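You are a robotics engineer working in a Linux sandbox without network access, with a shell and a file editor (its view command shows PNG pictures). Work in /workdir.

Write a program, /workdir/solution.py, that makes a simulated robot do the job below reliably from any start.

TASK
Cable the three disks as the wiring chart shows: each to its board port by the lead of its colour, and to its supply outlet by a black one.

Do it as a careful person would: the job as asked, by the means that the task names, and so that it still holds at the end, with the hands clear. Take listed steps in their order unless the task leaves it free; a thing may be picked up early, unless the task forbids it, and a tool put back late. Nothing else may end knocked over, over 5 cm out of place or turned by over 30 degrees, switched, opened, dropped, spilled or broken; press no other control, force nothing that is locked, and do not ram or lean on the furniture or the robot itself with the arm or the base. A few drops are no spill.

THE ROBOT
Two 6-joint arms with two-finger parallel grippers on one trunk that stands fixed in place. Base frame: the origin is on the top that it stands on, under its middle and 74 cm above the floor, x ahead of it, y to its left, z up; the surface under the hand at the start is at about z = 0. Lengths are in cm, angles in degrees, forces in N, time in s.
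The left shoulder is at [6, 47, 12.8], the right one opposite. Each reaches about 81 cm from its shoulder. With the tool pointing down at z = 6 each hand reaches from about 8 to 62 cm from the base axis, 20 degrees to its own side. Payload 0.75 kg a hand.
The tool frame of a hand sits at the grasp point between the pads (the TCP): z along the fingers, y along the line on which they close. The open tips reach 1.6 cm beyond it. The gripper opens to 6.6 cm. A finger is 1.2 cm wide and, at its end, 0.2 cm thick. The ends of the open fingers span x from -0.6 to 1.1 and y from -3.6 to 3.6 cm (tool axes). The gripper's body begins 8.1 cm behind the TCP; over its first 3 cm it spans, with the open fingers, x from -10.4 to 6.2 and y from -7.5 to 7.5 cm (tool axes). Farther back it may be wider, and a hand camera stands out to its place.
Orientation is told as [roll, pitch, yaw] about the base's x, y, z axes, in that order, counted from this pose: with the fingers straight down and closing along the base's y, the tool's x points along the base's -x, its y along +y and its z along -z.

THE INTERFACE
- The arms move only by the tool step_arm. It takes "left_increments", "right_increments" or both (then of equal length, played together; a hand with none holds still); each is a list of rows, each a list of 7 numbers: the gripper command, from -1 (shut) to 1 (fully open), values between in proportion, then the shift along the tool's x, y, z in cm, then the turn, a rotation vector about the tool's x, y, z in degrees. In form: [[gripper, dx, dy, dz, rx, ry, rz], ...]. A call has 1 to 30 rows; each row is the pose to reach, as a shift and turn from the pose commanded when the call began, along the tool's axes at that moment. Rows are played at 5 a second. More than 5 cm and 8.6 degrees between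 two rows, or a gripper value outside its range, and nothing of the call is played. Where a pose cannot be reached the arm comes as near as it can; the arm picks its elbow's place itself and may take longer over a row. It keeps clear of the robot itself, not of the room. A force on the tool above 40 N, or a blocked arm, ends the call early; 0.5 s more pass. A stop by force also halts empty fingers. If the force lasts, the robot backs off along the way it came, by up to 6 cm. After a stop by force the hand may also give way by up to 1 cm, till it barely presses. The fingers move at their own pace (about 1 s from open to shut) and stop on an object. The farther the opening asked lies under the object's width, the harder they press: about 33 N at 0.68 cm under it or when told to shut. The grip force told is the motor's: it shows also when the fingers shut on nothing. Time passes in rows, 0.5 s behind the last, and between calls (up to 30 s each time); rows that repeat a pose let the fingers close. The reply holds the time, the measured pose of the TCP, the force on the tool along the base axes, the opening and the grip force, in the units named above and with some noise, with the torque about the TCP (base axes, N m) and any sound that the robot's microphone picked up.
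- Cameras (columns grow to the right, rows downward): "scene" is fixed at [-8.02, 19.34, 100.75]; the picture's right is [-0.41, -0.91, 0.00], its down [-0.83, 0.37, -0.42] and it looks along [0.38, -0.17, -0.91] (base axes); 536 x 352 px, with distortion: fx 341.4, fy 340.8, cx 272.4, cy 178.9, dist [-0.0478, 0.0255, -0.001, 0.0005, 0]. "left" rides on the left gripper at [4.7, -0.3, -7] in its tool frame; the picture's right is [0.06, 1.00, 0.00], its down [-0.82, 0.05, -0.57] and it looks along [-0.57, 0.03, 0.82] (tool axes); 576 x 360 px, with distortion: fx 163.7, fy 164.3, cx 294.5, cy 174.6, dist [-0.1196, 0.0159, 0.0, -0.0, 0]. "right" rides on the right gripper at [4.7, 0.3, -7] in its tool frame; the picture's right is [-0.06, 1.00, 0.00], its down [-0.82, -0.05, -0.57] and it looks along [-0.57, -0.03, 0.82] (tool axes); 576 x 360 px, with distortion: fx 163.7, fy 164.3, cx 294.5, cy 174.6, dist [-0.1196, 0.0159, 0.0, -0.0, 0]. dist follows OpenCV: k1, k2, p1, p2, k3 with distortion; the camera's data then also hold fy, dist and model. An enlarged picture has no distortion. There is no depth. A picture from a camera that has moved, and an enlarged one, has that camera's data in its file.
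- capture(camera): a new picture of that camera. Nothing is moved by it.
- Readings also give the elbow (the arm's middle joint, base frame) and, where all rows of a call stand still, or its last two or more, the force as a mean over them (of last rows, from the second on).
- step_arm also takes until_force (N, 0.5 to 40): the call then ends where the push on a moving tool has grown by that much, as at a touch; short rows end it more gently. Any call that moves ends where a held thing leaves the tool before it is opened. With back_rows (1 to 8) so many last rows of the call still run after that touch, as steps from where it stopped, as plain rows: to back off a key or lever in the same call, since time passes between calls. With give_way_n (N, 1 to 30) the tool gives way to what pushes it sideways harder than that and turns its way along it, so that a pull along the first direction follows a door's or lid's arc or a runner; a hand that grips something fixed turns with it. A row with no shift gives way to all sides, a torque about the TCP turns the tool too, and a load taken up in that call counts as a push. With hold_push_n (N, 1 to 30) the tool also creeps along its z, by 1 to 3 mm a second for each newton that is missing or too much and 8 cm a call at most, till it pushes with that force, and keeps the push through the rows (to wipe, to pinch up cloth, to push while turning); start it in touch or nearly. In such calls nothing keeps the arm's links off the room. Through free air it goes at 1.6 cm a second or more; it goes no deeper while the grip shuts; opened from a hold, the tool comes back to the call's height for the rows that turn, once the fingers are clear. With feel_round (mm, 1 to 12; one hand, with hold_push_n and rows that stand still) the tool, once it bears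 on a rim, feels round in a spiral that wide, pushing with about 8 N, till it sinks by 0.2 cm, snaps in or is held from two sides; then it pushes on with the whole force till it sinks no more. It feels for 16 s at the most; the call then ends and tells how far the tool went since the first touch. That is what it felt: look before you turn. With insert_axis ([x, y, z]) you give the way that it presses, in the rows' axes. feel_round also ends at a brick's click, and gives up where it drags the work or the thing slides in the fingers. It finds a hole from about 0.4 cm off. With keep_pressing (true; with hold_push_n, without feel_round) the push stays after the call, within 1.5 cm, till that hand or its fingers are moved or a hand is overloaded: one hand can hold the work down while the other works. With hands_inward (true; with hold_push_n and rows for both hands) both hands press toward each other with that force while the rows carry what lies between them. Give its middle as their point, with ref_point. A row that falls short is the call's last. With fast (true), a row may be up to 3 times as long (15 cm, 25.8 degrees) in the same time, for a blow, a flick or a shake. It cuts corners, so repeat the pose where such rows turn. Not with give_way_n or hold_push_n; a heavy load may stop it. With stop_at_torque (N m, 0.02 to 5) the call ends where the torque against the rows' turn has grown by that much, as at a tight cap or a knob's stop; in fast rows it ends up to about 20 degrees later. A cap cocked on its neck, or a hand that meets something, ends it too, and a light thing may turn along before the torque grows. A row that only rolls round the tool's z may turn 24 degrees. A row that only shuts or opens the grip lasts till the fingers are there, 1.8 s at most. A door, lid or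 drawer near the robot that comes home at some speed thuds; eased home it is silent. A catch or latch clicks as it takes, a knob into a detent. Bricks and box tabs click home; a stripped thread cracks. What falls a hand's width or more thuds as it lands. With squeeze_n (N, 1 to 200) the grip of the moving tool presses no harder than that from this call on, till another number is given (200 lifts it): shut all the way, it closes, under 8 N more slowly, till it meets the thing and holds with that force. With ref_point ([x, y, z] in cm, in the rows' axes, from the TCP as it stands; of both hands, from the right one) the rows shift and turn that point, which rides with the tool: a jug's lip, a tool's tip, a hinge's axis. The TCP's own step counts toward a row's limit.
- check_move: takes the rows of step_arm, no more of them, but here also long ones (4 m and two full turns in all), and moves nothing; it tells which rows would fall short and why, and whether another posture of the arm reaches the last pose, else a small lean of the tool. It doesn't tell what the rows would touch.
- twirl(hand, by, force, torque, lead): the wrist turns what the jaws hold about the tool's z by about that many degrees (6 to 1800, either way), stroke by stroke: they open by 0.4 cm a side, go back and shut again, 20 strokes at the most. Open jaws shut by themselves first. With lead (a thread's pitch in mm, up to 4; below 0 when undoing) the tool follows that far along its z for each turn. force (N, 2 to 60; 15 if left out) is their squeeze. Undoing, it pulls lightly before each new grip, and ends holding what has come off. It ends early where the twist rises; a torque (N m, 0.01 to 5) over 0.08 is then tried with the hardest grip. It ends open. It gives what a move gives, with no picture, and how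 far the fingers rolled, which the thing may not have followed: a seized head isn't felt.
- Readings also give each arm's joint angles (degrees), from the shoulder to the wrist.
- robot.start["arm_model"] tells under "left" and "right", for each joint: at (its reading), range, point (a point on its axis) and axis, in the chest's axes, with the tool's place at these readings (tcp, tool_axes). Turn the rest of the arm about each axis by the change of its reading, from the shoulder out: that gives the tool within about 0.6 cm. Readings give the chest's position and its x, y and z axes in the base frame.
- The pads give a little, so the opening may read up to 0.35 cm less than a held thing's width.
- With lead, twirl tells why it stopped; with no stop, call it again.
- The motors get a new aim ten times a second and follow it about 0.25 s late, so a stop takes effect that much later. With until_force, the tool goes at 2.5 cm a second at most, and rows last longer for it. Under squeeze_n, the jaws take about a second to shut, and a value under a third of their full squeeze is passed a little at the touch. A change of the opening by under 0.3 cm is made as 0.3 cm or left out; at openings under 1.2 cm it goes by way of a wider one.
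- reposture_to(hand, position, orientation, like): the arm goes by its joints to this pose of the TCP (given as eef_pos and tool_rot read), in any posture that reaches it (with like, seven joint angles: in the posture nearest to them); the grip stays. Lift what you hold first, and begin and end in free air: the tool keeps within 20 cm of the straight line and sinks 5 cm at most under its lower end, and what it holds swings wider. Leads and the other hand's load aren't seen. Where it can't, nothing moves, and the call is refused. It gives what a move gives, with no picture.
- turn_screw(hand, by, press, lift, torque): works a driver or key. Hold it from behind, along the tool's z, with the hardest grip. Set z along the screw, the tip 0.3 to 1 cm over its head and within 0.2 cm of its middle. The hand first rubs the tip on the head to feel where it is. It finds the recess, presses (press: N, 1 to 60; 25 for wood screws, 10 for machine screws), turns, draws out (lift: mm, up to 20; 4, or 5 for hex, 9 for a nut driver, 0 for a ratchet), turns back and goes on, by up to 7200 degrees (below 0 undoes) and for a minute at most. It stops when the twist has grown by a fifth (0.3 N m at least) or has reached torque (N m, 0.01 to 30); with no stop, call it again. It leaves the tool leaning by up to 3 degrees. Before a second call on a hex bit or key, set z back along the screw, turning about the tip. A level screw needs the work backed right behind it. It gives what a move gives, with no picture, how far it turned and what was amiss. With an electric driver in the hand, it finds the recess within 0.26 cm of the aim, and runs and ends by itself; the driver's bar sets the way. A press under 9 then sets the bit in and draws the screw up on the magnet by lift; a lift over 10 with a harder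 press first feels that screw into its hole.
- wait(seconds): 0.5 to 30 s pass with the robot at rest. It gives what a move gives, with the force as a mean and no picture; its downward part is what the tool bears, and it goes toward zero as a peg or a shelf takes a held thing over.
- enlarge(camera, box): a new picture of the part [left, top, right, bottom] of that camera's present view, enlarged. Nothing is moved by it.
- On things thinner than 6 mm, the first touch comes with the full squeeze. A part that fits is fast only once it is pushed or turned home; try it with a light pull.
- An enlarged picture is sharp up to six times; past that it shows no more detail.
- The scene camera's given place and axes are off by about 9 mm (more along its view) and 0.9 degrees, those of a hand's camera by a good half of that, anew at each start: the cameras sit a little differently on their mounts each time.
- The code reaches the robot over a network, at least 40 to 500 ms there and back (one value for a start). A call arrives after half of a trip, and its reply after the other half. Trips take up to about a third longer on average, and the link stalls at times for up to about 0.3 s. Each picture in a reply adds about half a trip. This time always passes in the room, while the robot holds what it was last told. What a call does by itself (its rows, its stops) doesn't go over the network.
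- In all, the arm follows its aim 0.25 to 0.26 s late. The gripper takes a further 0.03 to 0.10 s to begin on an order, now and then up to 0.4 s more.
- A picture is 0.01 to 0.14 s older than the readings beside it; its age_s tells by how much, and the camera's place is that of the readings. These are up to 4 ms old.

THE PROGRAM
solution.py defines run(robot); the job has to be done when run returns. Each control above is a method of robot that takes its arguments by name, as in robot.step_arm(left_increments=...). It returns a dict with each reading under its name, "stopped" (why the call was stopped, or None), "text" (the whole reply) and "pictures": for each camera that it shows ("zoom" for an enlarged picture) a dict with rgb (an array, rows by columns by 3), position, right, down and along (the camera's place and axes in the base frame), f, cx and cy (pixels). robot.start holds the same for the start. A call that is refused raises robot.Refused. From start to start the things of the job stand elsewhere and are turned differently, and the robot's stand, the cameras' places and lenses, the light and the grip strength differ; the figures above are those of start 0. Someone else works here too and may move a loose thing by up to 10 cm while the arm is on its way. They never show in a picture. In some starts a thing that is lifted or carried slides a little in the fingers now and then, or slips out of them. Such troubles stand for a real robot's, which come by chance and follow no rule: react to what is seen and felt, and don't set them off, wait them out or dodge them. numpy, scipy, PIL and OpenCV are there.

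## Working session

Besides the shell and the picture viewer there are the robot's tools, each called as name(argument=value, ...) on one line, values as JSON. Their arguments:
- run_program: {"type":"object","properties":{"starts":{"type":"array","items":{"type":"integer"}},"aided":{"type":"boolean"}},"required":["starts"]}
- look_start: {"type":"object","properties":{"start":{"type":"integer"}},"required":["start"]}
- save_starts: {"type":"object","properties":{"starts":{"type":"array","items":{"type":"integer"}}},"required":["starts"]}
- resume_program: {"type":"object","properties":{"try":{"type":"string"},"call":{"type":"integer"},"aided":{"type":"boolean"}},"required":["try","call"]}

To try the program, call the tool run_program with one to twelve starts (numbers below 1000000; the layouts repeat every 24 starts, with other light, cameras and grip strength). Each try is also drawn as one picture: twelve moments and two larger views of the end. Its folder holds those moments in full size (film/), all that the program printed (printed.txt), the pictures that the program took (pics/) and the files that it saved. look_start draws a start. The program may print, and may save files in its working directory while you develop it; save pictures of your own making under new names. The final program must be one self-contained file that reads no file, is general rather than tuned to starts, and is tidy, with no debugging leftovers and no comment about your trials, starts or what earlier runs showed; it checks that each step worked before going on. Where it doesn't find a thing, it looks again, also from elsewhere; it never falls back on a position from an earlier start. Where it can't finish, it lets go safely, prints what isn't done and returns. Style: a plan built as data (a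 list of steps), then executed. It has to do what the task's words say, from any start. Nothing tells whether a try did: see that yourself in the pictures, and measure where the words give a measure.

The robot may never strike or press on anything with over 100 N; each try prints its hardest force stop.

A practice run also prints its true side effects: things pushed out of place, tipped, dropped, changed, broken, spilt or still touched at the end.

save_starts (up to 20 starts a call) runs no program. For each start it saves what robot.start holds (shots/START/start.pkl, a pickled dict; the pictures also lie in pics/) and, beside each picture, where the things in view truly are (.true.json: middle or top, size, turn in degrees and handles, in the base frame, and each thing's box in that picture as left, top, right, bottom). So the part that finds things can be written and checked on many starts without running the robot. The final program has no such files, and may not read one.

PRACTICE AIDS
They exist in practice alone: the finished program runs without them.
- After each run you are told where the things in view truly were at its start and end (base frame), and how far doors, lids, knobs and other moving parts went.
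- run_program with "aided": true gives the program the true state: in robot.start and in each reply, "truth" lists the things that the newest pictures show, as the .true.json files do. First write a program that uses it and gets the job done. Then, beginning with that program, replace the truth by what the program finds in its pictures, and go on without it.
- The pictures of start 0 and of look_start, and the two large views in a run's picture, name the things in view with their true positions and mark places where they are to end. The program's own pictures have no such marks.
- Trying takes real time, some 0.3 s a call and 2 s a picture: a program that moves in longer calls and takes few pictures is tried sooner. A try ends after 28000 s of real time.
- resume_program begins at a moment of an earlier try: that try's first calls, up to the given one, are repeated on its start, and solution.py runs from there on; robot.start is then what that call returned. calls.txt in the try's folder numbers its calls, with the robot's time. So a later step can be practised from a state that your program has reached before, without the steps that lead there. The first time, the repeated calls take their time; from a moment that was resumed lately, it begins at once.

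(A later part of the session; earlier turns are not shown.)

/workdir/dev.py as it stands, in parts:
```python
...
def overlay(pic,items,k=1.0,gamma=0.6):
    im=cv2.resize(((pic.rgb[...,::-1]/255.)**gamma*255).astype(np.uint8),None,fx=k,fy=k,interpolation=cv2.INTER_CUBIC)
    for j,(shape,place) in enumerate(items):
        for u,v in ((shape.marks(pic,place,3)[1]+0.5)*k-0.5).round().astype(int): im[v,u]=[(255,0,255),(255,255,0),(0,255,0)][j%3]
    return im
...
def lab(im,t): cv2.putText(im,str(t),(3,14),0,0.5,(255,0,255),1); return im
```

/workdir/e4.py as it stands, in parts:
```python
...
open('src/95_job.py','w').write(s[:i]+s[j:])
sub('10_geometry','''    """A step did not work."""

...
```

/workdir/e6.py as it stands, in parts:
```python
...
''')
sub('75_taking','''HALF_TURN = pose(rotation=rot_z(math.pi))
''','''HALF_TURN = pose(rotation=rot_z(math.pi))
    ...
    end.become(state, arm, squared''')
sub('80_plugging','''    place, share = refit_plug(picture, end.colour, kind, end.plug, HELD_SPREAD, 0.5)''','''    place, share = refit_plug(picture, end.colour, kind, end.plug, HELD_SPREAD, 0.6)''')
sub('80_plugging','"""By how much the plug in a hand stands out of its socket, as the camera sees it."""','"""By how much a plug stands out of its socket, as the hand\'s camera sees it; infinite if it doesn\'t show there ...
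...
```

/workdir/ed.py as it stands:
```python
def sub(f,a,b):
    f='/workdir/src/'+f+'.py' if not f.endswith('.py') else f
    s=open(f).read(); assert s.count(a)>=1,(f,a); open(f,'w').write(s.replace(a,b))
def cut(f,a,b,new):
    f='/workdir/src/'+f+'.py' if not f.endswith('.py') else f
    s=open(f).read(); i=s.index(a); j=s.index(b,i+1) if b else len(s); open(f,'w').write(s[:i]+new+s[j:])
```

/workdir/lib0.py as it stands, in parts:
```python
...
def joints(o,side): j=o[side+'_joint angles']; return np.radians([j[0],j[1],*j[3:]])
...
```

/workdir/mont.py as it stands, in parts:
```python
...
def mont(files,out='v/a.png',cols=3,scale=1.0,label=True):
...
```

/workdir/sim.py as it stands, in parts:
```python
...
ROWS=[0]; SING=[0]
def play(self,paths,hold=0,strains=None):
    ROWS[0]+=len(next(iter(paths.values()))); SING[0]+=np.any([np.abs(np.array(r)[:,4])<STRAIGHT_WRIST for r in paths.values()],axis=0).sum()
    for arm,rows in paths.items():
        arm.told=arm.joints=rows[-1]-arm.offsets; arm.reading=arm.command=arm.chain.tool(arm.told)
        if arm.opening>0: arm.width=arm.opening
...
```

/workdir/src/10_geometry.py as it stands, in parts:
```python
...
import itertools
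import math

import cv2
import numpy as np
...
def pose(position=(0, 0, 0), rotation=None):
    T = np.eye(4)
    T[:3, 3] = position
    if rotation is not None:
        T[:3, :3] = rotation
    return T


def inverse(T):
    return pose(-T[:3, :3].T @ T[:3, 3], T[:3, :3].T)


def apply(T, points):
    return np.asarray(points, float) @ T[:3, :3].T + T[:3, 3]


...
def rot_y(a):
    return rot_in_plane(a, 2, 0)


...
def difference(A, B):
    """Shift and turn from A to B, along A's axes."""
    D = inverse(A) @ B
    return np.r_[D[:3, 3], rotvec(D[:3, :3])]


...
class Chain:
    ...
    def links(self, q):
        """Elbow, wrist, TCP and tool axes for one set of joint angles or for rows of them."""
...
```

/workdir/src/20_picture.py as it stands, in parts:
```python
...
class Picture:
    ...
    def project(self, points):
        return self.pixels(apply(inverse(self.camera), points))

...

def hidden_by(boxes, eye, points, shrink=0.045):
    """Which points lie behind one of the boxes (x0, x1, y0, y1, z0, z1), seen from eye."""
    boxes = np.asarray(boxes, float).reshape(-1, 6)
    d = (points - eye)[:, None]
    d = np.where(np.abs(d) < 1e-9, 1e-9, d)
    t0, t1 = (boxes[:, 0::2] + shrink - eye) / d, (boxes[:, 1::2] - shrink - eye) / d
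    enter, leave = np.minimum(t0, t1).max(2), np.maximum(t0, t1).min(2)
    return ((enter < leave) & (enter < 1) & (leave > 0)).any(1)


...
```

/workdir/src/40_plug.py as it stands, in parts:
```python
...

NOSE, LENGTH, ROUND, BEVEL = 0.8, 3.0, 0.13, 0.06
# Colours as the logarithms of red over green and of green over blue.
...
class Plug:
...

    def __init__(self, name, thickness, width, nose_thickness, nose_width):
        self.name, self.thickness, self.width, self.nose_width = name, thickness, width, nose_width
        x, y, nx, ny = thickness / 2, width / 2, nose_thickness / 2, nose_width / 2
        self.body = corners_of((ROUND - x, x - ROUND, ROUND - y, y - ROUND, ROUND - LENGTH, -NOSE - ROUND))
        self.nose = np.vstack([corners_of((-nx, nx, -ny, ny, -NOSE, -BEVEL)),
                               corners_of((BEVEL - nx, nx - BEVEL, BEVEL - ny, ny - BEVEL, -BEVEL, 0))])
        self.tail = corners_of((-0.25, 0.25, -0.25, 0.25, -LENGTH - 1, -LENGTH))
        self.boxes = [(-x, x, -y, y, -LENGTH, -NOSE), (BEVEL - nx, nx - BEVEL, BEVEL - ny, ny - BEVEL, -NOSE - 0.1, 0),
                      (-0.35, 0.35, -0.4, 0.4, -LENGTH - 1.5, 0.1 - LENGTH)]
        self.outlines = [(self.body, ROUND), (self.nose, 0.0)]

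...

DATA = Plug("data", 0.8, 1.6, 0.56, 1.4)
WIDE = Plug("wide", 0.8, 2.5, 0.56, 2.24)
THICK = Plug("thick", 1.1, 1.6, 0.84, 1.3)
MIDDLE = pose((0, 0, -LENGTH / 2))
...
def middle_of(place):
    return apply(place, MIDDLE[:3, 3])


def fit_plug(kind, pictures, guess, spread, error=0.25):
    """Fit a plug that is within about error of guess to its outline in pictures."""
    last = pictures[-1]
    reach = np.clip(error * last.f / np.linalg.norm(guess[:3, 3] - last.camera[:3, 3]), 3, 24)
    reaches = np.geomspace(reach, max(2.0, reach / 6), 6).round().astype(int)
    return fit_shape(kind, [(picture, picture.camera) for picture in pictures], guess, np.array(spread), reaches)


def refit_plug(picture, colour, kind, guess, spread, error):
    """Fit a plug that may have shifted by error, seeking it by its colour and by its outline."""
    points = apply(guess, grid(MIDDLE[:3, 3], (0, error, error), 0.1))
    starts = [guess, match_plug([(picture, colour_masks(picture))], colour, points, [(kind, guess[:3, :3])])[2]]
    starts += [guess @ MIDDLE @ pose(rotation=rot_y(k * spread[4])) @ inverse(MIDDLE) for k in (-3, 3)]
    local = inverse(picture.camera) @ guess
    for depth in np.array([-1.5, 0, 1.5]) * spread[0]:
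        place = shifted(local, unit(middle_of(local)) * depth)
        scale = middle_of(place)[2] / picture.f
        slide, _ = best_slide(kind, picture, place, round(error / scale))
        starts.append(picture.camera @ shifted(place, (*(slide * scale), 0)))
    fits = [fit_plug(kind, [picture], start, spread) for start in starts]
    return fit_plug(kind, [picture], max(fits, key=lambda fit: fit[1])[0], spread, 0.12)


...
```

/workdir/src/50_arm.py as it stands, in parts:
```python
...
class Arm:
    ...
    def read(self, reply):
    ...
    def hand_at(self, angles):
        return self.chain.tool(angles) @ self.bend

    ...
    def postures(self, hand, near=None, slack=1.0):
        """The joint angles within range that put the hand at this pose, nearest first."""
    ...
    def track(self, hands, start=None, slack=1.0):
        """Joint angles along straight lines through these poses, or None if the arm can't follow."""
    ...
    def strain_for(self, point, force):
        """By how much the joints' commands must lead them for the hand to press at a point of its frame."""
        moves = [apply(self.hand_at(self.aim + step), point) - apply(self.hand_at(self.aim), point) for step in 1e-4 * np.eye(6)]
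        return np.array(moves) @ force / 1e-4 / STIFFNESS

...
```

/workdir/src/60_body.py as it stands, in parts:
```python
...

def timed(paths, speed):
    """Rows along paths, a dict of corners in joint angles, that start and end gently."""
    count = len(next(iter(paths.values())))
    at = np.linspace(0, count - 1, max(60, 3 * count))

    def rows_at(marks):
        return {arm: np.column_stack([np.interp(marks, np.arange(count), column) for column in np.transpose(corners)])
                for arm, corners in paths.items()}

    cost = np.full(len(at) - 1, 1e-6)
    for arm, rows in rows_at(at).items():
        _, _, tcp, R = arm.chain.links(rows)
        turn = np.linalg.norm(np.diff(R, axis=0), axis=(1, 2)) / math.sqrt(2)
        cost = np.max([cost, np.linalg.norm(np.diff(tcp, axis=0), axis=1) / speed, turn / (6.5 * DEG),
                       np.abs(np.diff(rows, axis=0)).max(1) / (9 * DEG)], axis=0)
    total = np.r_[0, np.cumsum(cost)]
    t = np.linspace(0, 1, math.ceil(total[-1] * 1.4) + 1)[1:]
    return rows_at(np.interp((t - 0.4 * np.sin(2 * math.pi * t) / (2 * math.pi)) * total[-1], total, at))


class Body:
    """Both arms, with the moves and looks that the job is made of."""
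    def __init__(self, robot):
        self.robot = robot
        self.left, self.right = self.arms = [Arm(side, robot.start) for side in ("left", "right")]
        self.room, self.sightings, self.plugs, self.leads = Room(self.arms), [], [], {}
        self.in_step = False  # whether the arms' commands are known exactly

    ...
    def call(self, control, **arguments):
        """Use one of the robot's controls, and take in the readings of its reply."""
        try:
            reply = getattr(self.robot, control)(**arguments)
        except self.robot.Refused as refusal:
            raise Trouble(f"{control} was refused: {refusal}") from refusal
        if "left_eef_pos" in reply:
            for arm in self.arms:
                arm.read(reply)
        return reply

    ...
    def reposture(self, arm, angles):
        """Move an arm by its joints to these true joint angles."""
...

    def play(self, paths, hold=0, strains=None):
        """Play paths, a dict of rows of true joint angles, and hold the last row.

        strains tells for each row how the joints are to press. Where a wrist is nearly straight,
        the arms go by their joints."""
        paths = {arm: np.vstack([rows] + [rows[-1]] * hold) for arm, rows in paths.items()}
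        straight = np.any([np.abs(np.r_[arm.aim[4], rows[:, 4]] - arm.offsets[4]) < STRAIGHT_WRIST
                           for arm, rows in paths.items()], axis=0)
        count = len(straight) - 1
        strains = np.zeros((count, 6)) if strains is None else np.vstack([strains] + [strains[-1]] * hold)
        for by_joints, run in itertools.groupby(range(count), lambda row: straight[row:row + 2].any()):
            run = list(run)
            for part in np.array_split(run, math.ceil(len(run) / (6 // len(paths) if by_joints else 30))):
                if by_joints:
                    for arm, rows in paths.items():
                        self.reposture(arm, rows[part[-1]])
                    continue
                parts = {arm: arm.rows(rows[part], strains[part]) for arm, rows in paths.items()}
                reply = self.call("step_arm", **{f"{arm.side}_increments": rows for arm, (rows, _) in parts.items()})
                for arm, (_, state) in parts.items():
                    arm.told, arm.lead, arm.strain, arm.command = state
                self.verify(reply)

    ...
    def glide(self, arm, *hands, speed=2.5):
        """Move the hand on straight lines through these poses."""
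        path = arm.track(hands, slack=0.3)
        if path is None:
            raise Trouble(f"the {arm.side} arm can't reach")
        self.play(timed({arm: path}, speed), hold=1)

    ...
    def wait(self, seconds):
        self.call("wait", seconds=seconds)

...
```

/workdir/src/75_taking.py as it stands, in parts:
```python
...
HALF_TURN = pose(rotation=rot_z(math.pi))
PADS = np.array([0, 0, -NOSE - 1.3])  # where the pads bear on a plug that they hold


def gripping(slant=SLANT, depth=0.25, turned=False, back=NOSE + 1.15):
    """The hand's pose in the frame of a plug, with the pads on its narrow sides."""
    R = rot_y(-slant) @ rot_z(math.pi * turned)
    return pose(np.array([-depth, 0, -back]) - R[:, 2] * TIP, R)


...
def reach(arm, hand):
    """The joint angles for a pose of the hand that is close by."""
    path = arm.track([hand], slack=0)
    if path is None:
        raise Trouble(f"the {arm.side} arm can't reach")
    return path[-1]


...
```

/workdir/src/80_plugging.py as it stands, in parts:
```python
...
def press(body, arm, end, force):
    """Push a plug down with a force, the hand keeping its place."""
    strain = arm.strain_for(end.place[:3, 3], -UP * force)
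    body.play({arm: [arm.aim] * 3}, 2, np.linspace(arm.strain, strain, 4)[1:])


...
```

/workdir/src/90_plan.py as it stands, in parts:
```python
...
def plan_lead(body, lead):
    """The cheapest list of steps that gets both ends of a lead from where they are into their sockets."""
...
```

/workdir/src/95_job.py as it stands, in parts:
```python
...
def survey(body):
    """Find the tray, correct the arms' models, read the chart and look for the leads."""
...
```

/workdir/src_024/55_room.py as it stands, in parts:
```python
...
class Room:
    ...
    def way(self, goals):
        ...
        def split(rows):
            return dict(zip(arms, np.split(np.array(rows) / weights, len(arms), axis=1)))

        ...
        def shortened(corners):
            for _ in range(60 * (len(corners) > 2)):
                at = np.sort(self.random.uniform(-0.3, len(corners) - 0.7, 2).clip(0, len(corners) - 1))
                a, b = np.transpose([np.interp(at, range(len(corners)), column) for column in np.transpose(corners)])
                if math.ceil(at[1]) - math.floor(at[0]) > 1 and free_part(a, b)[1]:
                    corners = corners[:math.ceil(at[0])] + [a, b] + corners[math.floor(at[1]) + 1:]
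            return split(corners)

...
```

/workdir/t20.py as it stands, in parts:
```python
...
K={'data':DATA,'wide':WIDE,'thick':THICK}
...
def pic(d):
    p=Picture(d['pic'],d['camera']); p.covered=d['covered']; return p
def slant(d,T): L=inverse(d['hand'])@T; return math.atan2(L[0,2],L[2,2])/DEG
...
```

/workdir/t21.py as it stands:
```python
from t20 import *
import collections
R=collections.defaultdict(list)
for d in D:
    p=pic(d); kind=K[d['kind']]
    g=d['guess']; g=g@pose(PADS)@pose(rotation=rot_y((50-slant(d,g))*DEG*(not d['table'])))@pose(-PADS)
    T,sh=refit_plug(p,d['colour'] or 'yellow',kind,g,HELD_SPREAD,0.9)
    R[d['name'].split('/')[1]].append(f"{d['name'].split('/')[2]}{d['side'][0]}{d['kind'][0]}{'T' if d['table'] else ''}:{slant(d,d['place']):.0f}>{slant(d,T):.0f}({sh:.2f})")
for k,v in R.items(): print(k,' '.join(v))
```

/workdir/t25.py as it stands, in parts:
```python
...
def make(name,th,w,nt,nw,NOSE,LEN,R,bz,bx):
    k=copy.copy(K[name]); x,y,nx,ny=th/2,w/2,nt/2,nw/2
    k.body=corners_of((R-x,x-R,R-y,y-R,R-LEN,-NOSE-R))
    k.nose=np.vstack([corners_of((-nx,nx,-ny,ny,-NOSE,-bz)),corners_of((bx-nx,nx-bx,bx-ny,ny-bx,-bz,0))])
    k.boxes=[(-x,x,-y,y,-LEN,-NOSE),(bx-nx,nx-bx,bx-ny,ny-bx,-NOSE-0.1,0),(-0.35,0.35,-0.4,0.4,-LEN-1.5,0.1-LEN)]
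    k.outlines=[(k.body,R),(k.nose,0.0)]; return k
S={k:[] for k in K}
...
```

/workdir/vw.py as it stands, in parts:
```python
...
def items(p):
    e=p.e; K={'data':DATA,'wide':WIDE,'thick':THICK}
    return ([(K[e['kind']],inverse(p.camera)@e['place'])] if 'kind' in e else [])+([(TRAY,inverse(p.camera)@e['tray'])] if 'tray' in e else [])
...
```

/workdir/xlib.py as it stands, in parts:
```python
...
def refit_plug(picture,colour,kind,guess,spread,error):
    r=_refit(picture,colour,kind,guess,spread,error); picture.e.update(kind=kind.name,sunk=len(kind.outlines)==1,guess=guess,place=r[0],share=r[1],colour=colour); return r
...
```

```bash
cd /workdir && export OMP_NUM_THREADS=1 && python3 - <<'E'
from ed import *
sub('40_plug','NOSE, LENGTH, ROUND, BEVEL = 0.8, 3.0, 0.13, 0.06','NOSE, LENGTH, ROUND, BEVEL = 0.74, 3.0, 0.08, 0.075')
sub('40_plug','0.8, 1.6, 0.56, 1.4)','0.8, 1.6, 0.53, 1.4)')
sub('40_plug','0.8, 2.5, 0.56, 2.24)','0.8, 2.5, 0.53, 2.3)')
sub('40_plug','1.1, 1.6, 0.84, 1.3)','1.08, 1.6, 0.81, 1.3)')
sub('20_picture','shrink=0.045','shrink=0.035')
sub('75_taking','PADS = np.array([0, 0, -NOSE - 1.3])','PADS = np.array([0, 0, -2.1])')
sub('75_taking','back=NOSE + 1.15','back=1.95')
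E
python3 t21.py
```

```text
1 31ldT:49>53(0.99) 36rd:48>53(0.99) 37rd:50>53(1.00) 40ld:40>53(1.00) 43ld:36>40(0.83) 44ld:36>39(0.90) 45ld:35>38(0.87) 46ld:35>37(0.93) 47ld:34>37(0.94) 48ld:34>36(0.93) 51rtT:50>52(0.97) 52rt:49>52(0.93) 61rw:50>50(0.98) 62rw:61>50(0.98) 64rw:61>50(0.98) 66rw:73>50(1.00) 67rw:73>50(1.00) 80rw:42>52(0.98) 81rw:42>51(1.00) 88rt:52>53(1.00) 89rt:53>52(0.94)
12 30ldT:51>53(1.00) 35rd:51>51(0.55) 36rd:53>54(0.83) 41rd:52>50(0.40) 42ld:47>54(1.00) 43rd:47>51(0.52) 44ld:48>54(0.99) 45rd:35>49(0.57) 46ld:48>54(1.00) 47rd:35>49(0.61) 48ld:50>53(1.00) 49rd:24>49(0.60) 50ld:50>54(0.99) 51rd:12>50(0.57) 52ld:51>54(0.99) 58rtT:46>47(0.91) 59rt:47>53(0.94) 68rw:49>50(1.00) 69rw:50>51(1.00)
2 30ldT:49>52(0.99) 35rd:37>49(0.99) 36ld:49>52(0.99) 39rd:49>50(1.00) 41rd:48>50(1.00) 42rd:36>49(0.96) 44rd:37>49(0.94) 45rd:36>49(1.00) 48rd:24>47(0.68) 49rd:19>54(0.67) 50rd:19>54(0.64) 51rd:19>54(0.66)
3 32ldT:49>52(0.99) 38rd:49>62(1.00) 39rd:50>63(0.99) 42ld:40>51(1.00) 44ld:40>51(1.00) 45ld:40>52(1.00) 50rtT:52>54(0.93) 51rt:49>47(0.89) 60rw:51>52(1.00) 61rw:42>55(0.82) 63rw:42>52(0.93) 66rw:42>52(1.00) 73rt:48>57(0.86) 74rt:49>52(0.91)
4 30ldT:51>53(1.00) 39rd:48>60(0.95) 40rd:47>59(0.95) 43ld:46>57(0.94) 49rtT:50>62(0.95) 54lw:49>50(0.99) 55lw:48>50(0.98) 58rt:46>57(0.97) 59rt:47>58(0.88)
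6 30ldT:49>51(1.00) 51rdT:55>59(0.68) 56ld:49>60(0.95) 57ld:52>60(1.00) 60rd:65>63(0.59) 62rd:64>37(0.64) 63rd:61>65(0.62) 68rd:56>65(0.70) 76rwT:40>51(0.94) 82lt:51>49(0.64) 83rw:40>50(0.99) 86rw:38>38(0.84) 87lt:50>50(0.95) 88rw:37>37(0.84) 89lt:50>50(0.94) 90rw:37>36(0.82) 91lt:50>50(0.96) 92rw:33>36(0.81) 93lt:50>50(0.97) 94rw:36>35(0.80) 95lt:50>50(0.96) 96rw:36>35(0.81) 97lt:50>50(0.96)
7 32ldT:49>51(1.00) 40rd:44>54(0.97) 41rd:45>52(0.99) 44ld:48>50(1.00) 49rtT:42>49(0.76) 50rt:42>62(0.81) 61rw:51>48(0.97) 62rw:40>48(0.98) 64rw:40>48(0.99) 66rw:39>50(0.71) 72rt:53>55(1.00) 73rt:41>53(0.98) 75rt:42>53(0.98) 76rt:55>54(0.91) 78rt:42>54(0.92) 79rt:45>54(0.95)
8 30ldT:37>52(1.00) 36rd:38>55(0.99) 37ld:51>52(0.79) 39ld:62>53(0.90) 40rd:48>56(0.99) 41ld:50>51(0.94) 43ld:51>51(0.95) 44rd:51>57(1.00) 45ld:41>51(0.89) 47ld:42>51(0.89) 48rd:50>56(0.99) 49ld:43>52(0.92) 53rd:51>54(0.94) 59rtT:50>62(0.97) 60rt:49>58(0.91) 72rw:50>49(0.98) 73rw:47>49(0.98) 75rw:45>51(0.85) 83rt:58>67(0.98) 84rt:67>65(0.91) 86rt:52>65(0.91) 87rt:55>65(0.89) 90rt:66>64(0.95) 92rt:67>64(0.92) 93rt:77>64(0.98) 94rt:76>64(0.96) 95rt:76>56(0.75) 103rt:49>59(0.91) 104rt:50>54(0.99)
```

```bash
cd /workdir && export OMP_NUM_THREADS=1 && python3 - <<'E'
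from ed import *
sub('40_plug','NOSE, LENGTH, ROUND, BEVEL = 0.74, 3.0','NOSE, LENGTH, ROUND, BEVEL = 0.73, 3.0')
sub('40_plug','''    return fit_plug(kind, [picture], max(fits, key=lambda fit: fit[1])[0], spread, 0.12)''','''    best = max(fits, key=lambda fit: fit[1] - 0.04 * abs(difference(guess, fit[0])[4]) / max(spread[4], 3 * DEG))
    return fit_plug(kind, [picture], best[0], spread, 0.12)''')
E
python3 t21.py | tr ' ' '\n' | grep -E "^[0-9]+$|T:|t:" | tr '\n' ' '; cat > t26.py <<'E'
from t20 import *
ims=[]
for d in D:
    if d['name'][4:] in ('4/49','8/59','7/50','3/73','8/84','3/38'):
        p=pic(d); kind=K[d['kind']]
        g=d['guess']; g=g@pose(PADS)@pose(rotation=rot_y((50-slant(d,g))*DEG*(not d['table'])))@pose(-PADS)
        T,sh=refit_plug(p,d['colour'] or 'yellow',kind,g,HELD_SPREAD,0.9)
        c=(p.project(apply(T,[0,0,-1.5]))*2.2).astype(int)
        ims.append(lab(overlay(p,[(kind,inverse(p.camera)@T)],2.2,0.5)[max(c[1]-290,0):c[1]+290,c[0]-150:c[0]+90].copy(),d['name']+f' {slant(d,T):.0f}'))
mont(ims,cols=6)
E
python3 t26.py
```

```text
1 31ldT:49>55(1.00) 51rtT:50>53(0.97) 52rt:49>53(0.93) 88rt:52>54(1.00) 89rt:53>53(0.99) 12 30ldT:51>55(1.00) 58rtT:46>48(0.91) 59rt:47>54(0.90) 2 30ldT:49>53(1.00) 3 32ldT:49>53(0.99) 50rtT:52>55(0.94) 51rt:49>49(0.80) 73rt:48>55(0.75) 74rt:49>53(0.88) 4 30ldT:51>54(1.00) 49rtT:50>64(0.95) 58rt:46>58(0.98) 59rt:47>60(0.87) 6 30ldT:49>52(1.00) 51rdT:55>59(0.68) 76rwT:40>52(0.95) 82lt:51>50(0.75) 87lt:50>51(0.95) 89lt:50>51(0.95) 91lt:50>51(0.95) 93lt:50>51(0.97) 95lt:50>51(0.97) 97lt:50>51(0.97) 7 32ldT:49>52(1.00) 49rtT:42>49(0.75) 50rt:42>50(0.88) 72rt:53>53(0.97) 73rt:41>54(0.98) 75rt:42>54(0.97) 76rt:55>55(0.91) 78rt:42>51(0.78) 79rt:45>55(0.95) 8 30ldT:37>53(1.00) 59rtT:50>64(0.97) 60rt:49>60(0.87) 83rt:58>64(0.96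) 84rt:67>67(0.93) 86rt:52>67(0.90) 87rt:55>66(0.91) 90rt:66>65(0.95) 92rt:67>65(0.92) 93rt:77>65(0.97) 94rt:76>66(0.97) 95rt:76>59(0.73) 103rt:49>59(0.92) 104rt:50>55(0.99) 
```

View /workdir/v/a.png

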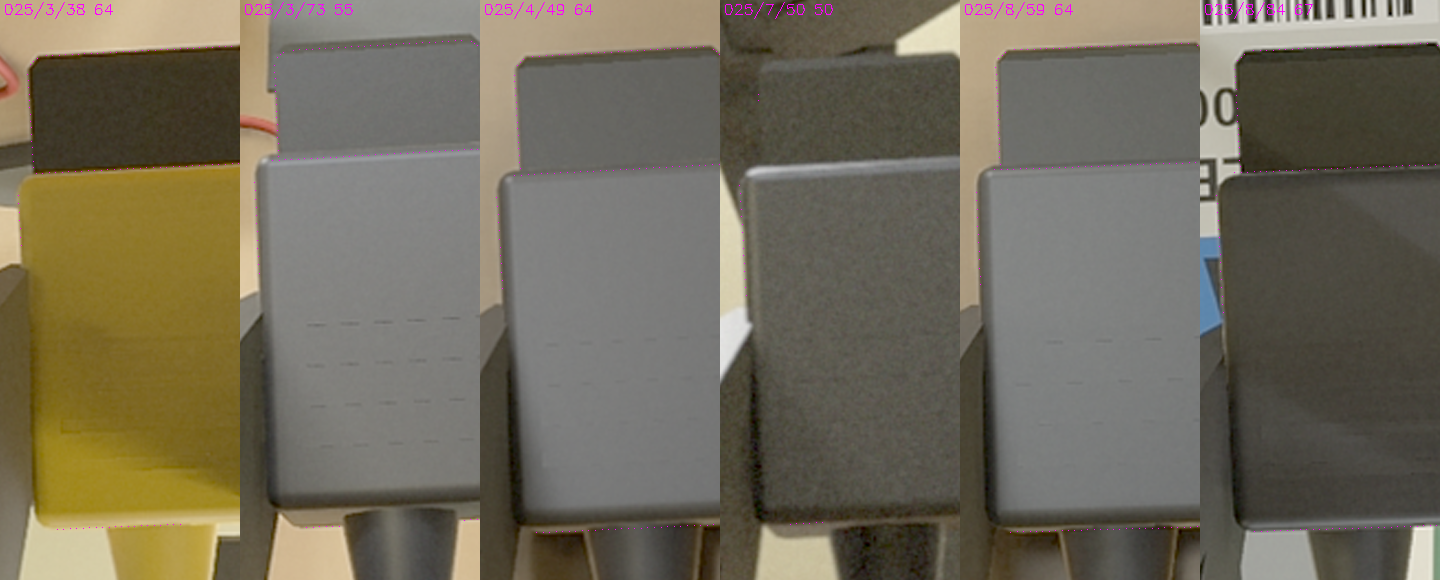

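```bash
cd /workdir && export OMP_NUM_THREADS=1 && cat > t27.py <<'E'
exec(open('t25.py').read().split("for name,x0,free")[0])
for name,x0 in (('data',[0.8,1.6,0.53,1.4,0.72,3.0,0.08,0.075,0.075]),('thick',[1.08,1.6,0.81,1.3,0.72,3.0,0.08,0.075,0.075]),('wide',[0.8,2.5,0.53,2.3,0.72,3.0,0.08,0.075,0.075])):
    for nose,L in ((0.74,3),(0.76,3),(0.78,3),(0.8,3),(0.76,2.98),(0.76,3.02),(0.8,3.03)):
        x=list(x0); x[4]=nose; x[5]=L; k=make(name,*x); out=[]; shs=[]
        for p,g,sp,nm in S[name]:
            if nm[-1]!='h' and np.linalg.norm(p.camera[:3,3]-g[:3,3])<15:
                T,sh=refit_plug(p,p.e['colour'],k,g,HELD_SPREAD,0.9); out.append(difference(g,T)[4]/DEG); shs.append(sh)
        print(name,nose,L,round(np.mean(shs),2),np.round(out).astype(int).tolist())
E
python3 t27.py
```

```text
data 0.74 3 0.99 [0, 1, 0, 1, 0, 1, 0, 0, 1, 1, -1, 0, 0, 0, -1, 0]
data 0.76 3 0.98 [-2, -2, -1, -1, -1, -2, -2, -2, -1, -1, -2, -2, -2, -2, -2, -3]
data 0.78 3 0.96 [-3, -4, -3, -3, -3, -3, -4, -4, -2, -3, -4, -4, -4, -4, -4, -5]
data 0.8 3 0.95 [-5, -6, -5, -6, -5, -5, -5, -6, -4, -5, -5, -5, -5, -6, -6, -7]
data 0.76 2.98 0.96 [-2, -2, -1, -2, -1, -2, -2, -2, -1, -2, -2, -2, -2, -2, -3, -3]
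data 0.76 3.02 0.99 [-2, -1, -1, 0, -2, -1, -2, -1, -1, -1, -2, -2, -2, -2, -2, -2]
data 0.8 3.03 0.98 [-5, -6, -5, -5, -4, -5, -5, -6, -4, -5, -5, -6, -5, -6, -5, -6]
thick 0.74 3 0.9 [3, 3, 2, 2, 0, 3, -2, 11, 0, 0, 6, 9]
thick 0.76 3 0.89 [2, 1, 0, 0, 0, 1, -2, 1, 1, 2, 4, 5]
thick 0.78 3 0.94 [4, 0, -2, -1, -1, -1, 2, 2, 2, 1, 2, 1]
thick 0.8 3 0.94 [3, 3, -2, 3, 2, 3, 0, 0, 1, 0, 0, -1]
thick 0.76 2.98 0.91 [6, 1, 0, -1, 1, 0, 4, 2, 2, 5, 6, 4]
thick 0.76 3.02 0.92 [2, 2, 1, 0, -1, 2, -2, 9, 0, 3, 4, 6]
thick 0.8 3.03 0.96 [3, 4, -2, 3, -2, 4, 1, 1, 0, 1, 0, 0]
wide 0.74 3 0.95 [1, 1]
wide 0.76 3 0.92 [1, 3]
wide 0.78 3 0.97 [1, 1]
wide 0.8 3 0.89 [1, -1]
wide 0.76 2.98 0.97 [2, 3]
wide 0.76 3.02 0.95 [0, -1]
wide 0.8 3.03 0.97 [-1, -1]
```

```bash
cd /workdir && export OMP_NUM_THREADS=1 && python3 - <<'E'
from ed import *
sub('40_plug','NOSE, LENGTH, ROUND, BEVEL = 0.73, 3.0','NOSE, LENGTH, ROUND, BEVEL = 0.745, 3.0')
sub('40_plug','nose_thickness, nose_width):','nose_thickness, nose_width, nose=NOSE):')
sub('40_plug','ROUND - LENGTH, -NOSE - ROUND))','ROUND - LENGTH, -nose - ROUND))')
sub('40_plug','-ny, ny, -NOSE, -BEVEL))','-ny, ny, -nose, -BEVEL))')
sub('40_plug','-LENGTH, -NOSE), (BEVEL - nx, nx - BEVEL, BEVEL - ny, ny - BEVEL, -NOSE - 0.1, 0)','-LENGTH, -nose), (BEVEL - nx, nx - BEVEL, BEVEL - ny, ny - BEVEL, -nose - 0.1, 0)')
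sub('40_plug','1.08, 1.6, 0.81, 1.3)','1.08, 1.6, 0.81, 1.3, 0.785)')
E
python3 t21.py | sed -E 's/:[0-9-]+>/:/g; s/\(1.00\)|\(0.9.\)//g'
```

```text
1 31ldT:53 36rd:52 37rd:53 40ld:53 43ld:40(0.86) 44ld:39 45ld:38 46ld:37 47ld:36 48ld:36 51rtT:53 52rt:49 61rw:49 62rw:49 64rw:49 66rw:49 67rw:49 80rw:51 81rw:51 88rt:48 89rt:48
12 30ldT:53 35rd:51(0.61) 36rd:53(0.83) 41rd:49(0.42) 42ld:53 43rd:51(0.53) 44ld:53 45rd:49(0.54) 46ld:53 47rd:49(0.61) 48ld:53 49rd:48(0.62) 50ld:53 51rd:50(0.57) 52ld:53 58rtT:49(0.88) 59rt:48(0.89) 68rw:50 69rw:50
2 30ldT:52 35rd:49 36ld:52 39rd:49 41rd:49 42rd:49 44rd:49 45rd:49 48rd:46(0.67) 49rd:53(0.66) 50rd:54(0.64) 51rd:54(0.63)
3 32ldT:51 38rd:61 39rd:62 42ld:51 44ld:51 45ld:51 50rtT:50 51rt:49 60rw:51 61rw:52 63rw:51 66rw:51 73rt:52 74rt:47(0.87)
4 30ldT:52 39rd:58 40rd:58 43ld:56 49rtT:53 54lw:50 55lw:50 58rt:50 59rt:51
6 30ldT:50 51rdT:58(0.68) 56ld:60 57ld:60 60rd:57(0.66) 62rd:53(0.63) 63rd:51(0.55) 68rd:51(0.59) 76rwT:51(0.88) 82lt:49(0.65) 83rw:49 86rw:37(0.81) 87lt:47(0.86) 88rw:37(0.82) 89lt:47(0.87) 90rw:36(0.81) 91lt:47(0.88) 92rw:35(0.78) 93lt:47(0.87) 94rw:52(0.68) 95lt:47(0.86) 96rw:34(0.79) 97lt:47(0.87)
7 32ldT:50 40rd:53 41rd:51 44ld:50 49rtT:49 50rt:50(0.81) 61rw:47 62rw:48 64rw:48 66rw:49(0.76) 72rt:48 73rt:49 75rt:49 76rt:50(0.89) 78rt:50(0.88) 79rt:50
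8 30ldT:51 36rd:54 37ld:52(0.82) 39ld:52 40rd:55 41ld:51 43ld:51 44rd:56 45ld:51(0.89) 47ld:51(0.89) 48rd:55 49ld:52 53rd:53 59rtT:54 60rt:52 72rw:48 73rw:48 75rw:50(0.86) 83rt:63 84rt:58 86rt:57(0.88) 87rt:62 90rt:55(0.85) 92rt:61 93rt:54(0.88) 94rt:55(0.88) 95rt:62 103rt:52 104rt:49(0.81)
```

```bash
cd /workdir && export OMP_NUM_THREADS=1 && cp -r src src_025 && python3 - <<'E'
from ed import *
sub('60_body','''def timed(paths, speed):
    """Rows along paths, a dict of corners in joint angles, that start and end gently."""
    count = len(next(iter(paths.values())))
    at = np.linspace(0, count - 1, max(60, 3 * count))

    def rows_at(marks):
        return {arm: np.column_stack([np.interp(marks, np.arange(count), column) for column in np.transpose(corners)])
                for arm, corners in paths.items()}

    cost = np.full(len(at) - 1, 1e-6)
    for arm, rows in rows_at(at).items():
        _, _, tcp, R = arm.chain.links(rows)
        turn = np.linalg.norm(np.diff(R, axis=0), axis=(1, 2)) / math.sqrt(2)
        cost = np.max([cost, np.linalg.norm(np.diff(tcp, axis=0), axis=1) / speed, turn / (6.5 * DEG),
                       np.abs(np.diff(rows, axis=0)).max(1) / (9 * DEG)], axis=0)
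    total = np.r_[0, np.cumsum(cost)]
    t = np.linspace(0, 1, math.ceil(total[-1] * 1.4) + 1)[1:]
    return rows_at(np.interp((t - 0.4 * np.sin(2 * math.pi * t) / (2 * math.pi)) * total[-1], total, at))
''','''def rows_at(marks, rows):
    """Rows of numbers taken at marks that may lie between them."""
    return np.column_stack([np.interp(marks, np.arange(len(rows)), column) for column in np.transpose(rows)])


def durations(paths, speed):
    """How many rows each step of paths, a dict of rows of joint angles, takes at this many cm a row."""
    needs = []
    for arm, rows in paths.items():
        _, _, tcp, R = arm.chain.links(rows)
        needs += [np.linalg.norm(np.diff(tcp, axis=0), axis=1) / speed,
                  np.linalg.norm(np.diff(R, axis=0), axis=(1, 2)) / math.sqrt(2) / (5.8 * DEG),
                  np.abs(np.diff(rows, axis=0)).max(1) / (9 * DEG)]
    return np.max(needs, axis=0) + 1e-6


def timed(paths, speed):
    """Rows along paths, a dict of corners in joint angles, that start and end gently."""
    count = len(next(iter(paths.values())))
    at = np.linspace(0, count - 1, max(60, 3 * count))
    total = np.r_[0, np.cumsum(durations({arm: rows_at(at, corners) for arm, corners in paths.items()}, speed))]
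    t = np.linspace(0, 1, math.ceil(total[-1] * 1.4) + 1)[1:]
    marks = np.interp((t - 0.4 * np.sin(2 * math.pi * t) / (2 * math.pi)) * total[-1], total, at)
    return {arm: rows_at(marks, corners) for arm, corners in paths.items()}
''')
cut('60_body','''        paths = {arm: np.vstack([rows] + [rows[-1]] * hold)''','''        for by_joints, run''','''        pressing = np.zeros(6) if strain is None else strain
        paths = {arm: np.vstack([np.r_[arm.aim, arm.strain]] + [np.r_[row, pressing] for row in [*rows] + [rows[-1]] * hold])
                 for arm, rows in paths.items()}
        needs = durations({arm: rows[:, :6] + rows[:, 6:] for arm, rows in paths.items()}, 3.3)
        marks = np.concatenate([np.linspace(k, k + 1, math.ceil(need - 0.02) or 1, endpoint=False) for k, need in enumerate(needs)])
        paths = {arm: rows_at(np.r_[marks, len(needs)], rows) for arm, rows in paths.items()}
        straight = np.any([np.abs(rows[:, 4] - arm.offsets[4]) < STRAIGHT_WRIST for arm, rows in paths.items()], axis=0)
''')
sub('60_body','def play(self, paths, hold=0, strains=None):','def play(self, paths, hold=0, strain=None):')
sub('60_body','''        strains tells for each row how the joints are to press. Where a wrist is nearly straight,
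        the arms go by their joints."""''','''        strain tells how the joints are to press. Steps too long for a row are divided. Where a
        wrist is nearly straight, the arms go by their joints."""''')
sub('60_body','itertools.groupby(range(count), lambda row: straight[row:row + 2].any())','itertools.groupby(range(1, len(straight)), lambda row: straight[row - 1:row + 1].any())')
sub('60_body','self.reposture(arm, rows[part[-1]])','self.reposture(arm, rows[part[-1], :6])')
sub('60_body','arm.rows(rows[part], strains[part])','arm.rows(rows[part, :6], rows[part, 6:])')
sub('60_body','''        if "left_eef_pos" in reply:''','''        self.heard.update(re.findall("snap|pop|thud", " ".join(re.findall("^heard:.*", reply["text"], re.M))))
        if "left_eef_pos" in reply:''')
sub('60_body','''        self.in_step = False  # whether''','''        self.heard = collections.Counter()
        self.in_step = False  # whether''')
sub('10_geometry','import math\n','import math\nimport re\n')
sub('80_plugging','''    strain = arm.strain_for(end.place[:3, 3], -UP * force)
    body.play({arm: [arm.aim] * 3}, 2, np.linspace(arm.strain, strain, 4)[1:])''','''    body.play({arm: [arm.aim]}, 3, arm.strain_for(end.place[:3, 3], -UP * force))''')
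sub('55_room',"a, b = np.transpose([np.interp(at, range(len(corners)), column) for column in np.transpose(corners)])","a, b = rows_at(at, corners)")
E
sed -i 's/def play(self,paths,hold=0,strains=None)/def play(self,paths,hold=0,strain=None)/' sim.py
cat > x9.py <<'E'
def truth(body,tag):
    r=body.robot.capture(camera='scene'); 
    print('TRUTH',tag,round(NOW[0]),[(t['name'][:3],np.round(t['middle'],0).tolist()) for t in r['truth'] if 'data lead' in t['name']])
def lift(body,end):
    arm,plug=end.arm,end.arm.hand_at(end.arm.aim)@end.place; tray=body.room.tray
    def at(h,dx=0,dy=0,tilt=50): return pose(plug[:3,3]+tray[:3,:3]@(dx,dy,h),plug[:3,:3]@rot_y(tilt*DEG))@inverse(end.place)
    for tilt in (50,35,20,0):
        try:
            h=26 if VAR==1 else 33
            if VAR==0: hands=[at(h,dx,0,tilt) for dx in (12,-12,12,-12,0)]
            if VAR==1: hands=[at(h,11*math.cos(a),11*math.sin(a),tilt) for a in np.arange(13)*45*DEG]+[at(h,0,0,tilt)]
            if VAR==2: hands=[at(h+3*(k%2),dx,0,tilt) for k,dx in enumerate([*range(0,10,2),*range(10,-10,-2),*range(-10,1,2)])]
            if arm.track([at(4,0,0,0),at(h,0,0,tilt)]+hands+[at(42,0,0,tilt)],slack=0.3) is not None: break
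        except Trouble: pass
    print('VAR',VAR,'tilt',tilt,'plug',middle_of(plug))
    body.glide(arm,at(4,0,0,0),at(h,0,0,tilt),speed=2.0); truth(body,'up')
    if VAR==2: body.play({arm:[reach(arm,H) if 0 else arm.postures(H,None,0.3)[0] for H in hands]},hold=1)
    else: body.glide(arm,*hands,speed=2.5)
    truth(body,'swept')
    body.glide(arm,at(42,0,0,tilt),speed=2.0); body.wait(1); truth(body,'high')
    body.robot.enlarge(camera='scene',box=[130,110,330,241])
def run(robot):
    global VAR
    body=Body(robot); survey(body); truth(body,'start')
    key=np.round(robot.start['right_eef_pos']+robot.start['left_eef_pos'],2); print('KEY',key.tolist())
    VAR=VARS(robot)
    lead=body.room.lead=body.leads[2,'data']; step=plan_lead(body,lead)[0]
    step.action(body,lead,step.end,step.arm,*step.details)
E
python3 - <<'E'
import pickle,json,glob
s=pickle.load(open('/workdir/shots/9/start.pkl','rb')); print([k for k in s]); print(json.load(open(glob.glob('/workdir/shots/9/pics/*scene.true.json')[0]))[:2] if glob.glob('/workdir/shots/9/pics/*scene.true.json') else glob.glob('/workdir/shots/9/*'))
E
```

```text
['stopped', 'text', 't', 'left_eef_pos', 'left_tool_rot', 'left_contact_force', 'left_torque', 'left_gripper_width', 'left_grasp_force', 'left_joint angles', 'left_elbow', 'right_eef_pos', 'right_tool_rot', 'right_contact_force', 'right_torque', 'right_gripper_width', 'right_grasp_force', 'right_joint angles', 'right_elbow', 'chest position', 'chest axes', 'pictures', 'arm_model']Traceback (most recent call last):
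  File "<stdin>", line 2, in <module>
KeyError: slice(None, 2, None)
```

save_starts(starts=[33,34,35,36,57,58,59,60])

```text
shots/33: start.pkl, pics/000_scene.true.json, pics/000_right.true.json, pics/000_left.true.json
shots/34: start.pkl, pics/000_scene.true.json, pics/000_right.true.json, pics/000_left.true.json
shots/35: start.pkl, pics/000_scene.true.json, pics/000_right.true.json, pics/000_left.true.json
shots/36: start.pkl, pics/000_scene.true.json, pics/000_right.true.json, pics/000_left.true.json
shots/57: start.pkl, pics/000_scene.true.json, pics/000_right.true.json, pics/000_left.true.json
shots/58: start.pkl, pics/000_scene.true.json, pics/000_right.true.json, pics/000_left.true.json
shots/59: start.pkl, pics/000_scene.true.json, pics/000_right.true.json, pics/000_left.true.json
shots/60: start.pkl, pics/000_scene.true.json, pics/000_right.true.json, pics/000_left.true.json
```

```bash
cd /workdir && python3 - <<'E'
import pickle,json,glob
for n in (9,10,11,12,33,34,35,36,57,58,59,60):
    s=pickle.load(open(f'/workdir/shots/{n}/start.pkl','rb')); print(n,s['pictures']['scene']['f'],s['pictures']['left']['f'],s['right_eef_pos'])
o=pickle.load(open('runs/025_start1/log.pkl','rb')); print(str(o['log'][23]['truth'])[:700])
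E
```

```text
9 448.6 163.7 [34.54, -7.88, 23.41]
10 448.6 163.7 [26.92, -10.79, 28.78]
11 448.6 163.7 [33.48, -11.64, 23.39]
12 420.3 163.7 [32.51, -14.16, 23.51]
33 229.7 163.7 [28.93, -2.57, 23.37]
34 427.7 163.7 [33.38, -11.9, 23.46]
35 318.5 163.7 [34.3, -9.12, 23.4]
36 334.7 163.7 [32.15, -15.0, 23.54]
57 448.6 163.7 [28.88, -3.06, 23.38]
58 448.6 163.7 [32.44, -14.18, 23.51]
59 448.6 163.7 [34.63, -7.59, 23.33]
60 448.6 163.7 [33.13, -12.64, 23.51]
[{'name': 'red data lead', 'centre': [25.0, 29.5, 0.2], 'corners': [[24.1, 23.1, 0.4], [28.9, 22.9, 0.4], [26.0, 34.1, 0.2], [19.7, 32.3, 0.2]], 'top_z': 0.5}, {'name': 'red data plug', 'centre': [24.0, 21.3, 0.4], 'size': [0.8, 1.6, 3.0], 'yaw': 113.0, 'tilt': 90, 'foot_top_z': [0.0, 0.9]}, {'name': 'red data plug', 'centre': [28.8, 21.1, 0.4], 'size': [0.8, 1.6, 3.0], 'yaw': 89.0, 'tilt': 90, 'foot_top_z': [0.0, 0.9]}, {'name': 'black power lead', 'centre': [23.6, -38.5, 0.3], 'corners': [[25.0, -44.6, 0.2], [27.9, -43.0, 0.2], [22.3, -30.8, 0.6], [18.0, -33.1, 0.4]], 'top_z': 0.6}, {'name': 'black power plug', 'centre': [17.2, -31.5, 0.4], 'size': [0.8, 2.5, 3.0], 'yaw': -62.0, 'tilt': 90
```

```bash
cd /workdir && ls shots | tr '\n' ' '; python3 - <<'E'
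import json,glob,numpy as np
for n in sorted(int(f.split('/')[1]) for f in glob.glob('shots/*')):
    t=json.load(open(f'shots/{n}/pics/000_scene.true.json')); t=t['things'] if 'things' in t else t
    if n==0: print(str(t)[:300])
    L=[x for x in (t if isinstance(t,list) else list(t.values())[0]) if 'data lead' in x['name']]
    print(n,[(x['name'][:3],x.get('centre',x.get('middle'))[:2]) for x in sorted(L,key=lambda x:x['name'])])
E
```

```text
0 1 10 1000 11 12 123456 13 14 15 16 17 18 19 2 20 21 22 23 24 3 33 34 35 36 4 48 5 5016 57 58 59 6 60 7 77777 8 9 [{'name': 'red data lead', 'centre': [11.9, 16.0, 0.2], 'corners': [[11.1, 8.3, 0.4], [15.8, 9.3, 0.4], [12.2, 22.2, 0.2], [9.0, 21.5, 0.2]], 'top_z': 0.5, 'box': [232, 241, 278, 280]}, {'name': 'red data plug', 'centre': [11.5, 6.5, 0.4], 'size': [0.8, 1.6, 3.0], 'yaw': 102.0, 'tilt': 90, 'foot_top
0 [('blu', [42.3, 29.7]), ('red', [11.9, 16.0]), ('yel', [33.0, 27.6])]
1 [('blu', [39.3, 23.2]), ('red', [25.0, 29.5]), ('yel', [33.7, 28.6])]
2 [('blu', [44.7, 27.7]), ('red', [13.5, 26.8]), ('yel', [35.1, 26.4])]
3 [('blu', [40.9, 27.7]), ('red', [17.9, 26.1]), ('yel', [35.6, 22.7])]
4 [('blu', [48.8, 31.4]), ('red', [21.3, 17.5]), ('yel', [31.2, 34.0])]
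5 [('blu', [31.5, 27.1]), ('red', [-5.4, 18.4]), ('yel', [23.4, 28.5])]
6 [('blu', [41.2, 33.0]), ('red', [13.2, 22.2]), ('yel', [33.2, 30.8])]
7 [('blu', [42.2, 23.4]), ('red', [14.5, 21.3]), ('yel', [34.2, 21.5])]
8 [('blu', [57.7, 19.0]), ('red', [15.0, 24.7]), ('yel', [32.3, 27.1])]
9 [('blu', [36.4, 31.3]), ('red', [11.5, 28.4]), ('yel', [29.2, 30.2])]
10 [('blu', [48.8, 19.5]), ('red', [24.5, 26.9]), ('yel', [30.1, 27.0])]
11 [('blu', [40.4, 33.1]), ('red', [20.1, 29.8]), ('yel', [34.7, 33.0])]
12 [('blu', [41.1, 23.7]), ('red', [25.9, 27.8]), ('yel', [31.9, 27.8])]
13 [('blu', [46.2, 25.0]), ('red', [16.0, 26.3]), ('yel', [32.3, 28.7])]
14 [('blu', [36.8, 34.6]), ('red', [6.2, 25.5]), ('yel', [24.1, 30.4])]
15 [('blu', [41.9, 32.3]), ('red', [22.1, 33.5]), ('yel', [29.5, 33.0])]
16 [('blu', [53.8, 2.7]), ('red', [14.9, 6.6]), ('yel', [36.2, 4.3])]
17 [('blu', [42.8, 23.2]), ('red', [21.9, 23.8]), ('yel', [28.9, 24.5])]
18 [('blu', [43.1, 26.7]), ('red', [13.2, 21.4]), ('yel', [31.7, 28.3])]
19 [('blu', [41.9, 28.4]), ('red', [12.7, 19.4]), ('yel', [28.9, 28.1])]
20 [('blu', [40.2, 30.8]), ('red', [19.7, 30.5]), ('yel', [28.7, 30.6])]
21 [('blu', [49.0, 13.8]), ('red', [22.3, 28.7]), ('yel', [30.3, 24.8])]
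22 [('blu', [41.0, 26.8]), ('red', [22.6, 27.2]), ('yel', [33.2, 27.3])]
23 [('blu', [42.8, 33.4]), ('red', [18.9, 31.6]), ('yel', [32.4, 33.3])]
24 [('blu', [42.3, 29.7]), ('red', [11.9, 16.0]), ('yel', [33.0, 27.6])]
33 [('blu', [36.4, 31.3]), ('red', [11.5, 28.4]), ('yel', [29.2, 30.2])]
34 [('blu', [48.8, 19.5]), ('red', [24.5, 26.9]), ('yel', [30.1, 27.0])]
35 [('blu', [40.4, 33.1]), ('red', [20.1, 29.8]), ('yel', [34.7, 33.0])]
36 [('blu', [41.1, 23.7]), ('red', [25.9, 27.8]), ('yel', [31.9, 27.8])]
48 [('blu', [42.3, 29.7]), ('red', [11.9, 16.0]), ('yel', [33.0, 27.6])]
57 [('blu', [36.4, 31.3]), ('red', [11.5, 28.4]), ('yel', [29.2, 30.2])]
58 [('blu', [48.8, 19.5]), ('red', [24.5, 26.9]), ('yel', [30.1, 27.0])]
59 [('blu', [40.4, 33.1]), ('red', [20.1, 29.8]), ('yel', [34.7, 33.0])]
60 [('blu', [41.1, 23.7]), ('red', [25.9, 27.8]), ('yel', [31.9, 27.8])]
1000 [('blu', [53.8, 2.7]), ('red', [14.9, 6.6]), ('yel', [36.2, 4.2])]
5016 [('blu', [42.3, 29.7]), ('red', [11.9, 16.0]), ('yel', [33.0, 27.6])]
77777 [('blu', [42.8, 23.2]), ('red', [21.9, 23.8]), ('yel', [28.9, 24.5])]
123456 [('blu', [42.3, 29.7]), ('red', [11.9, 16.0]), ('yel', [33.0, 27.6])]
```

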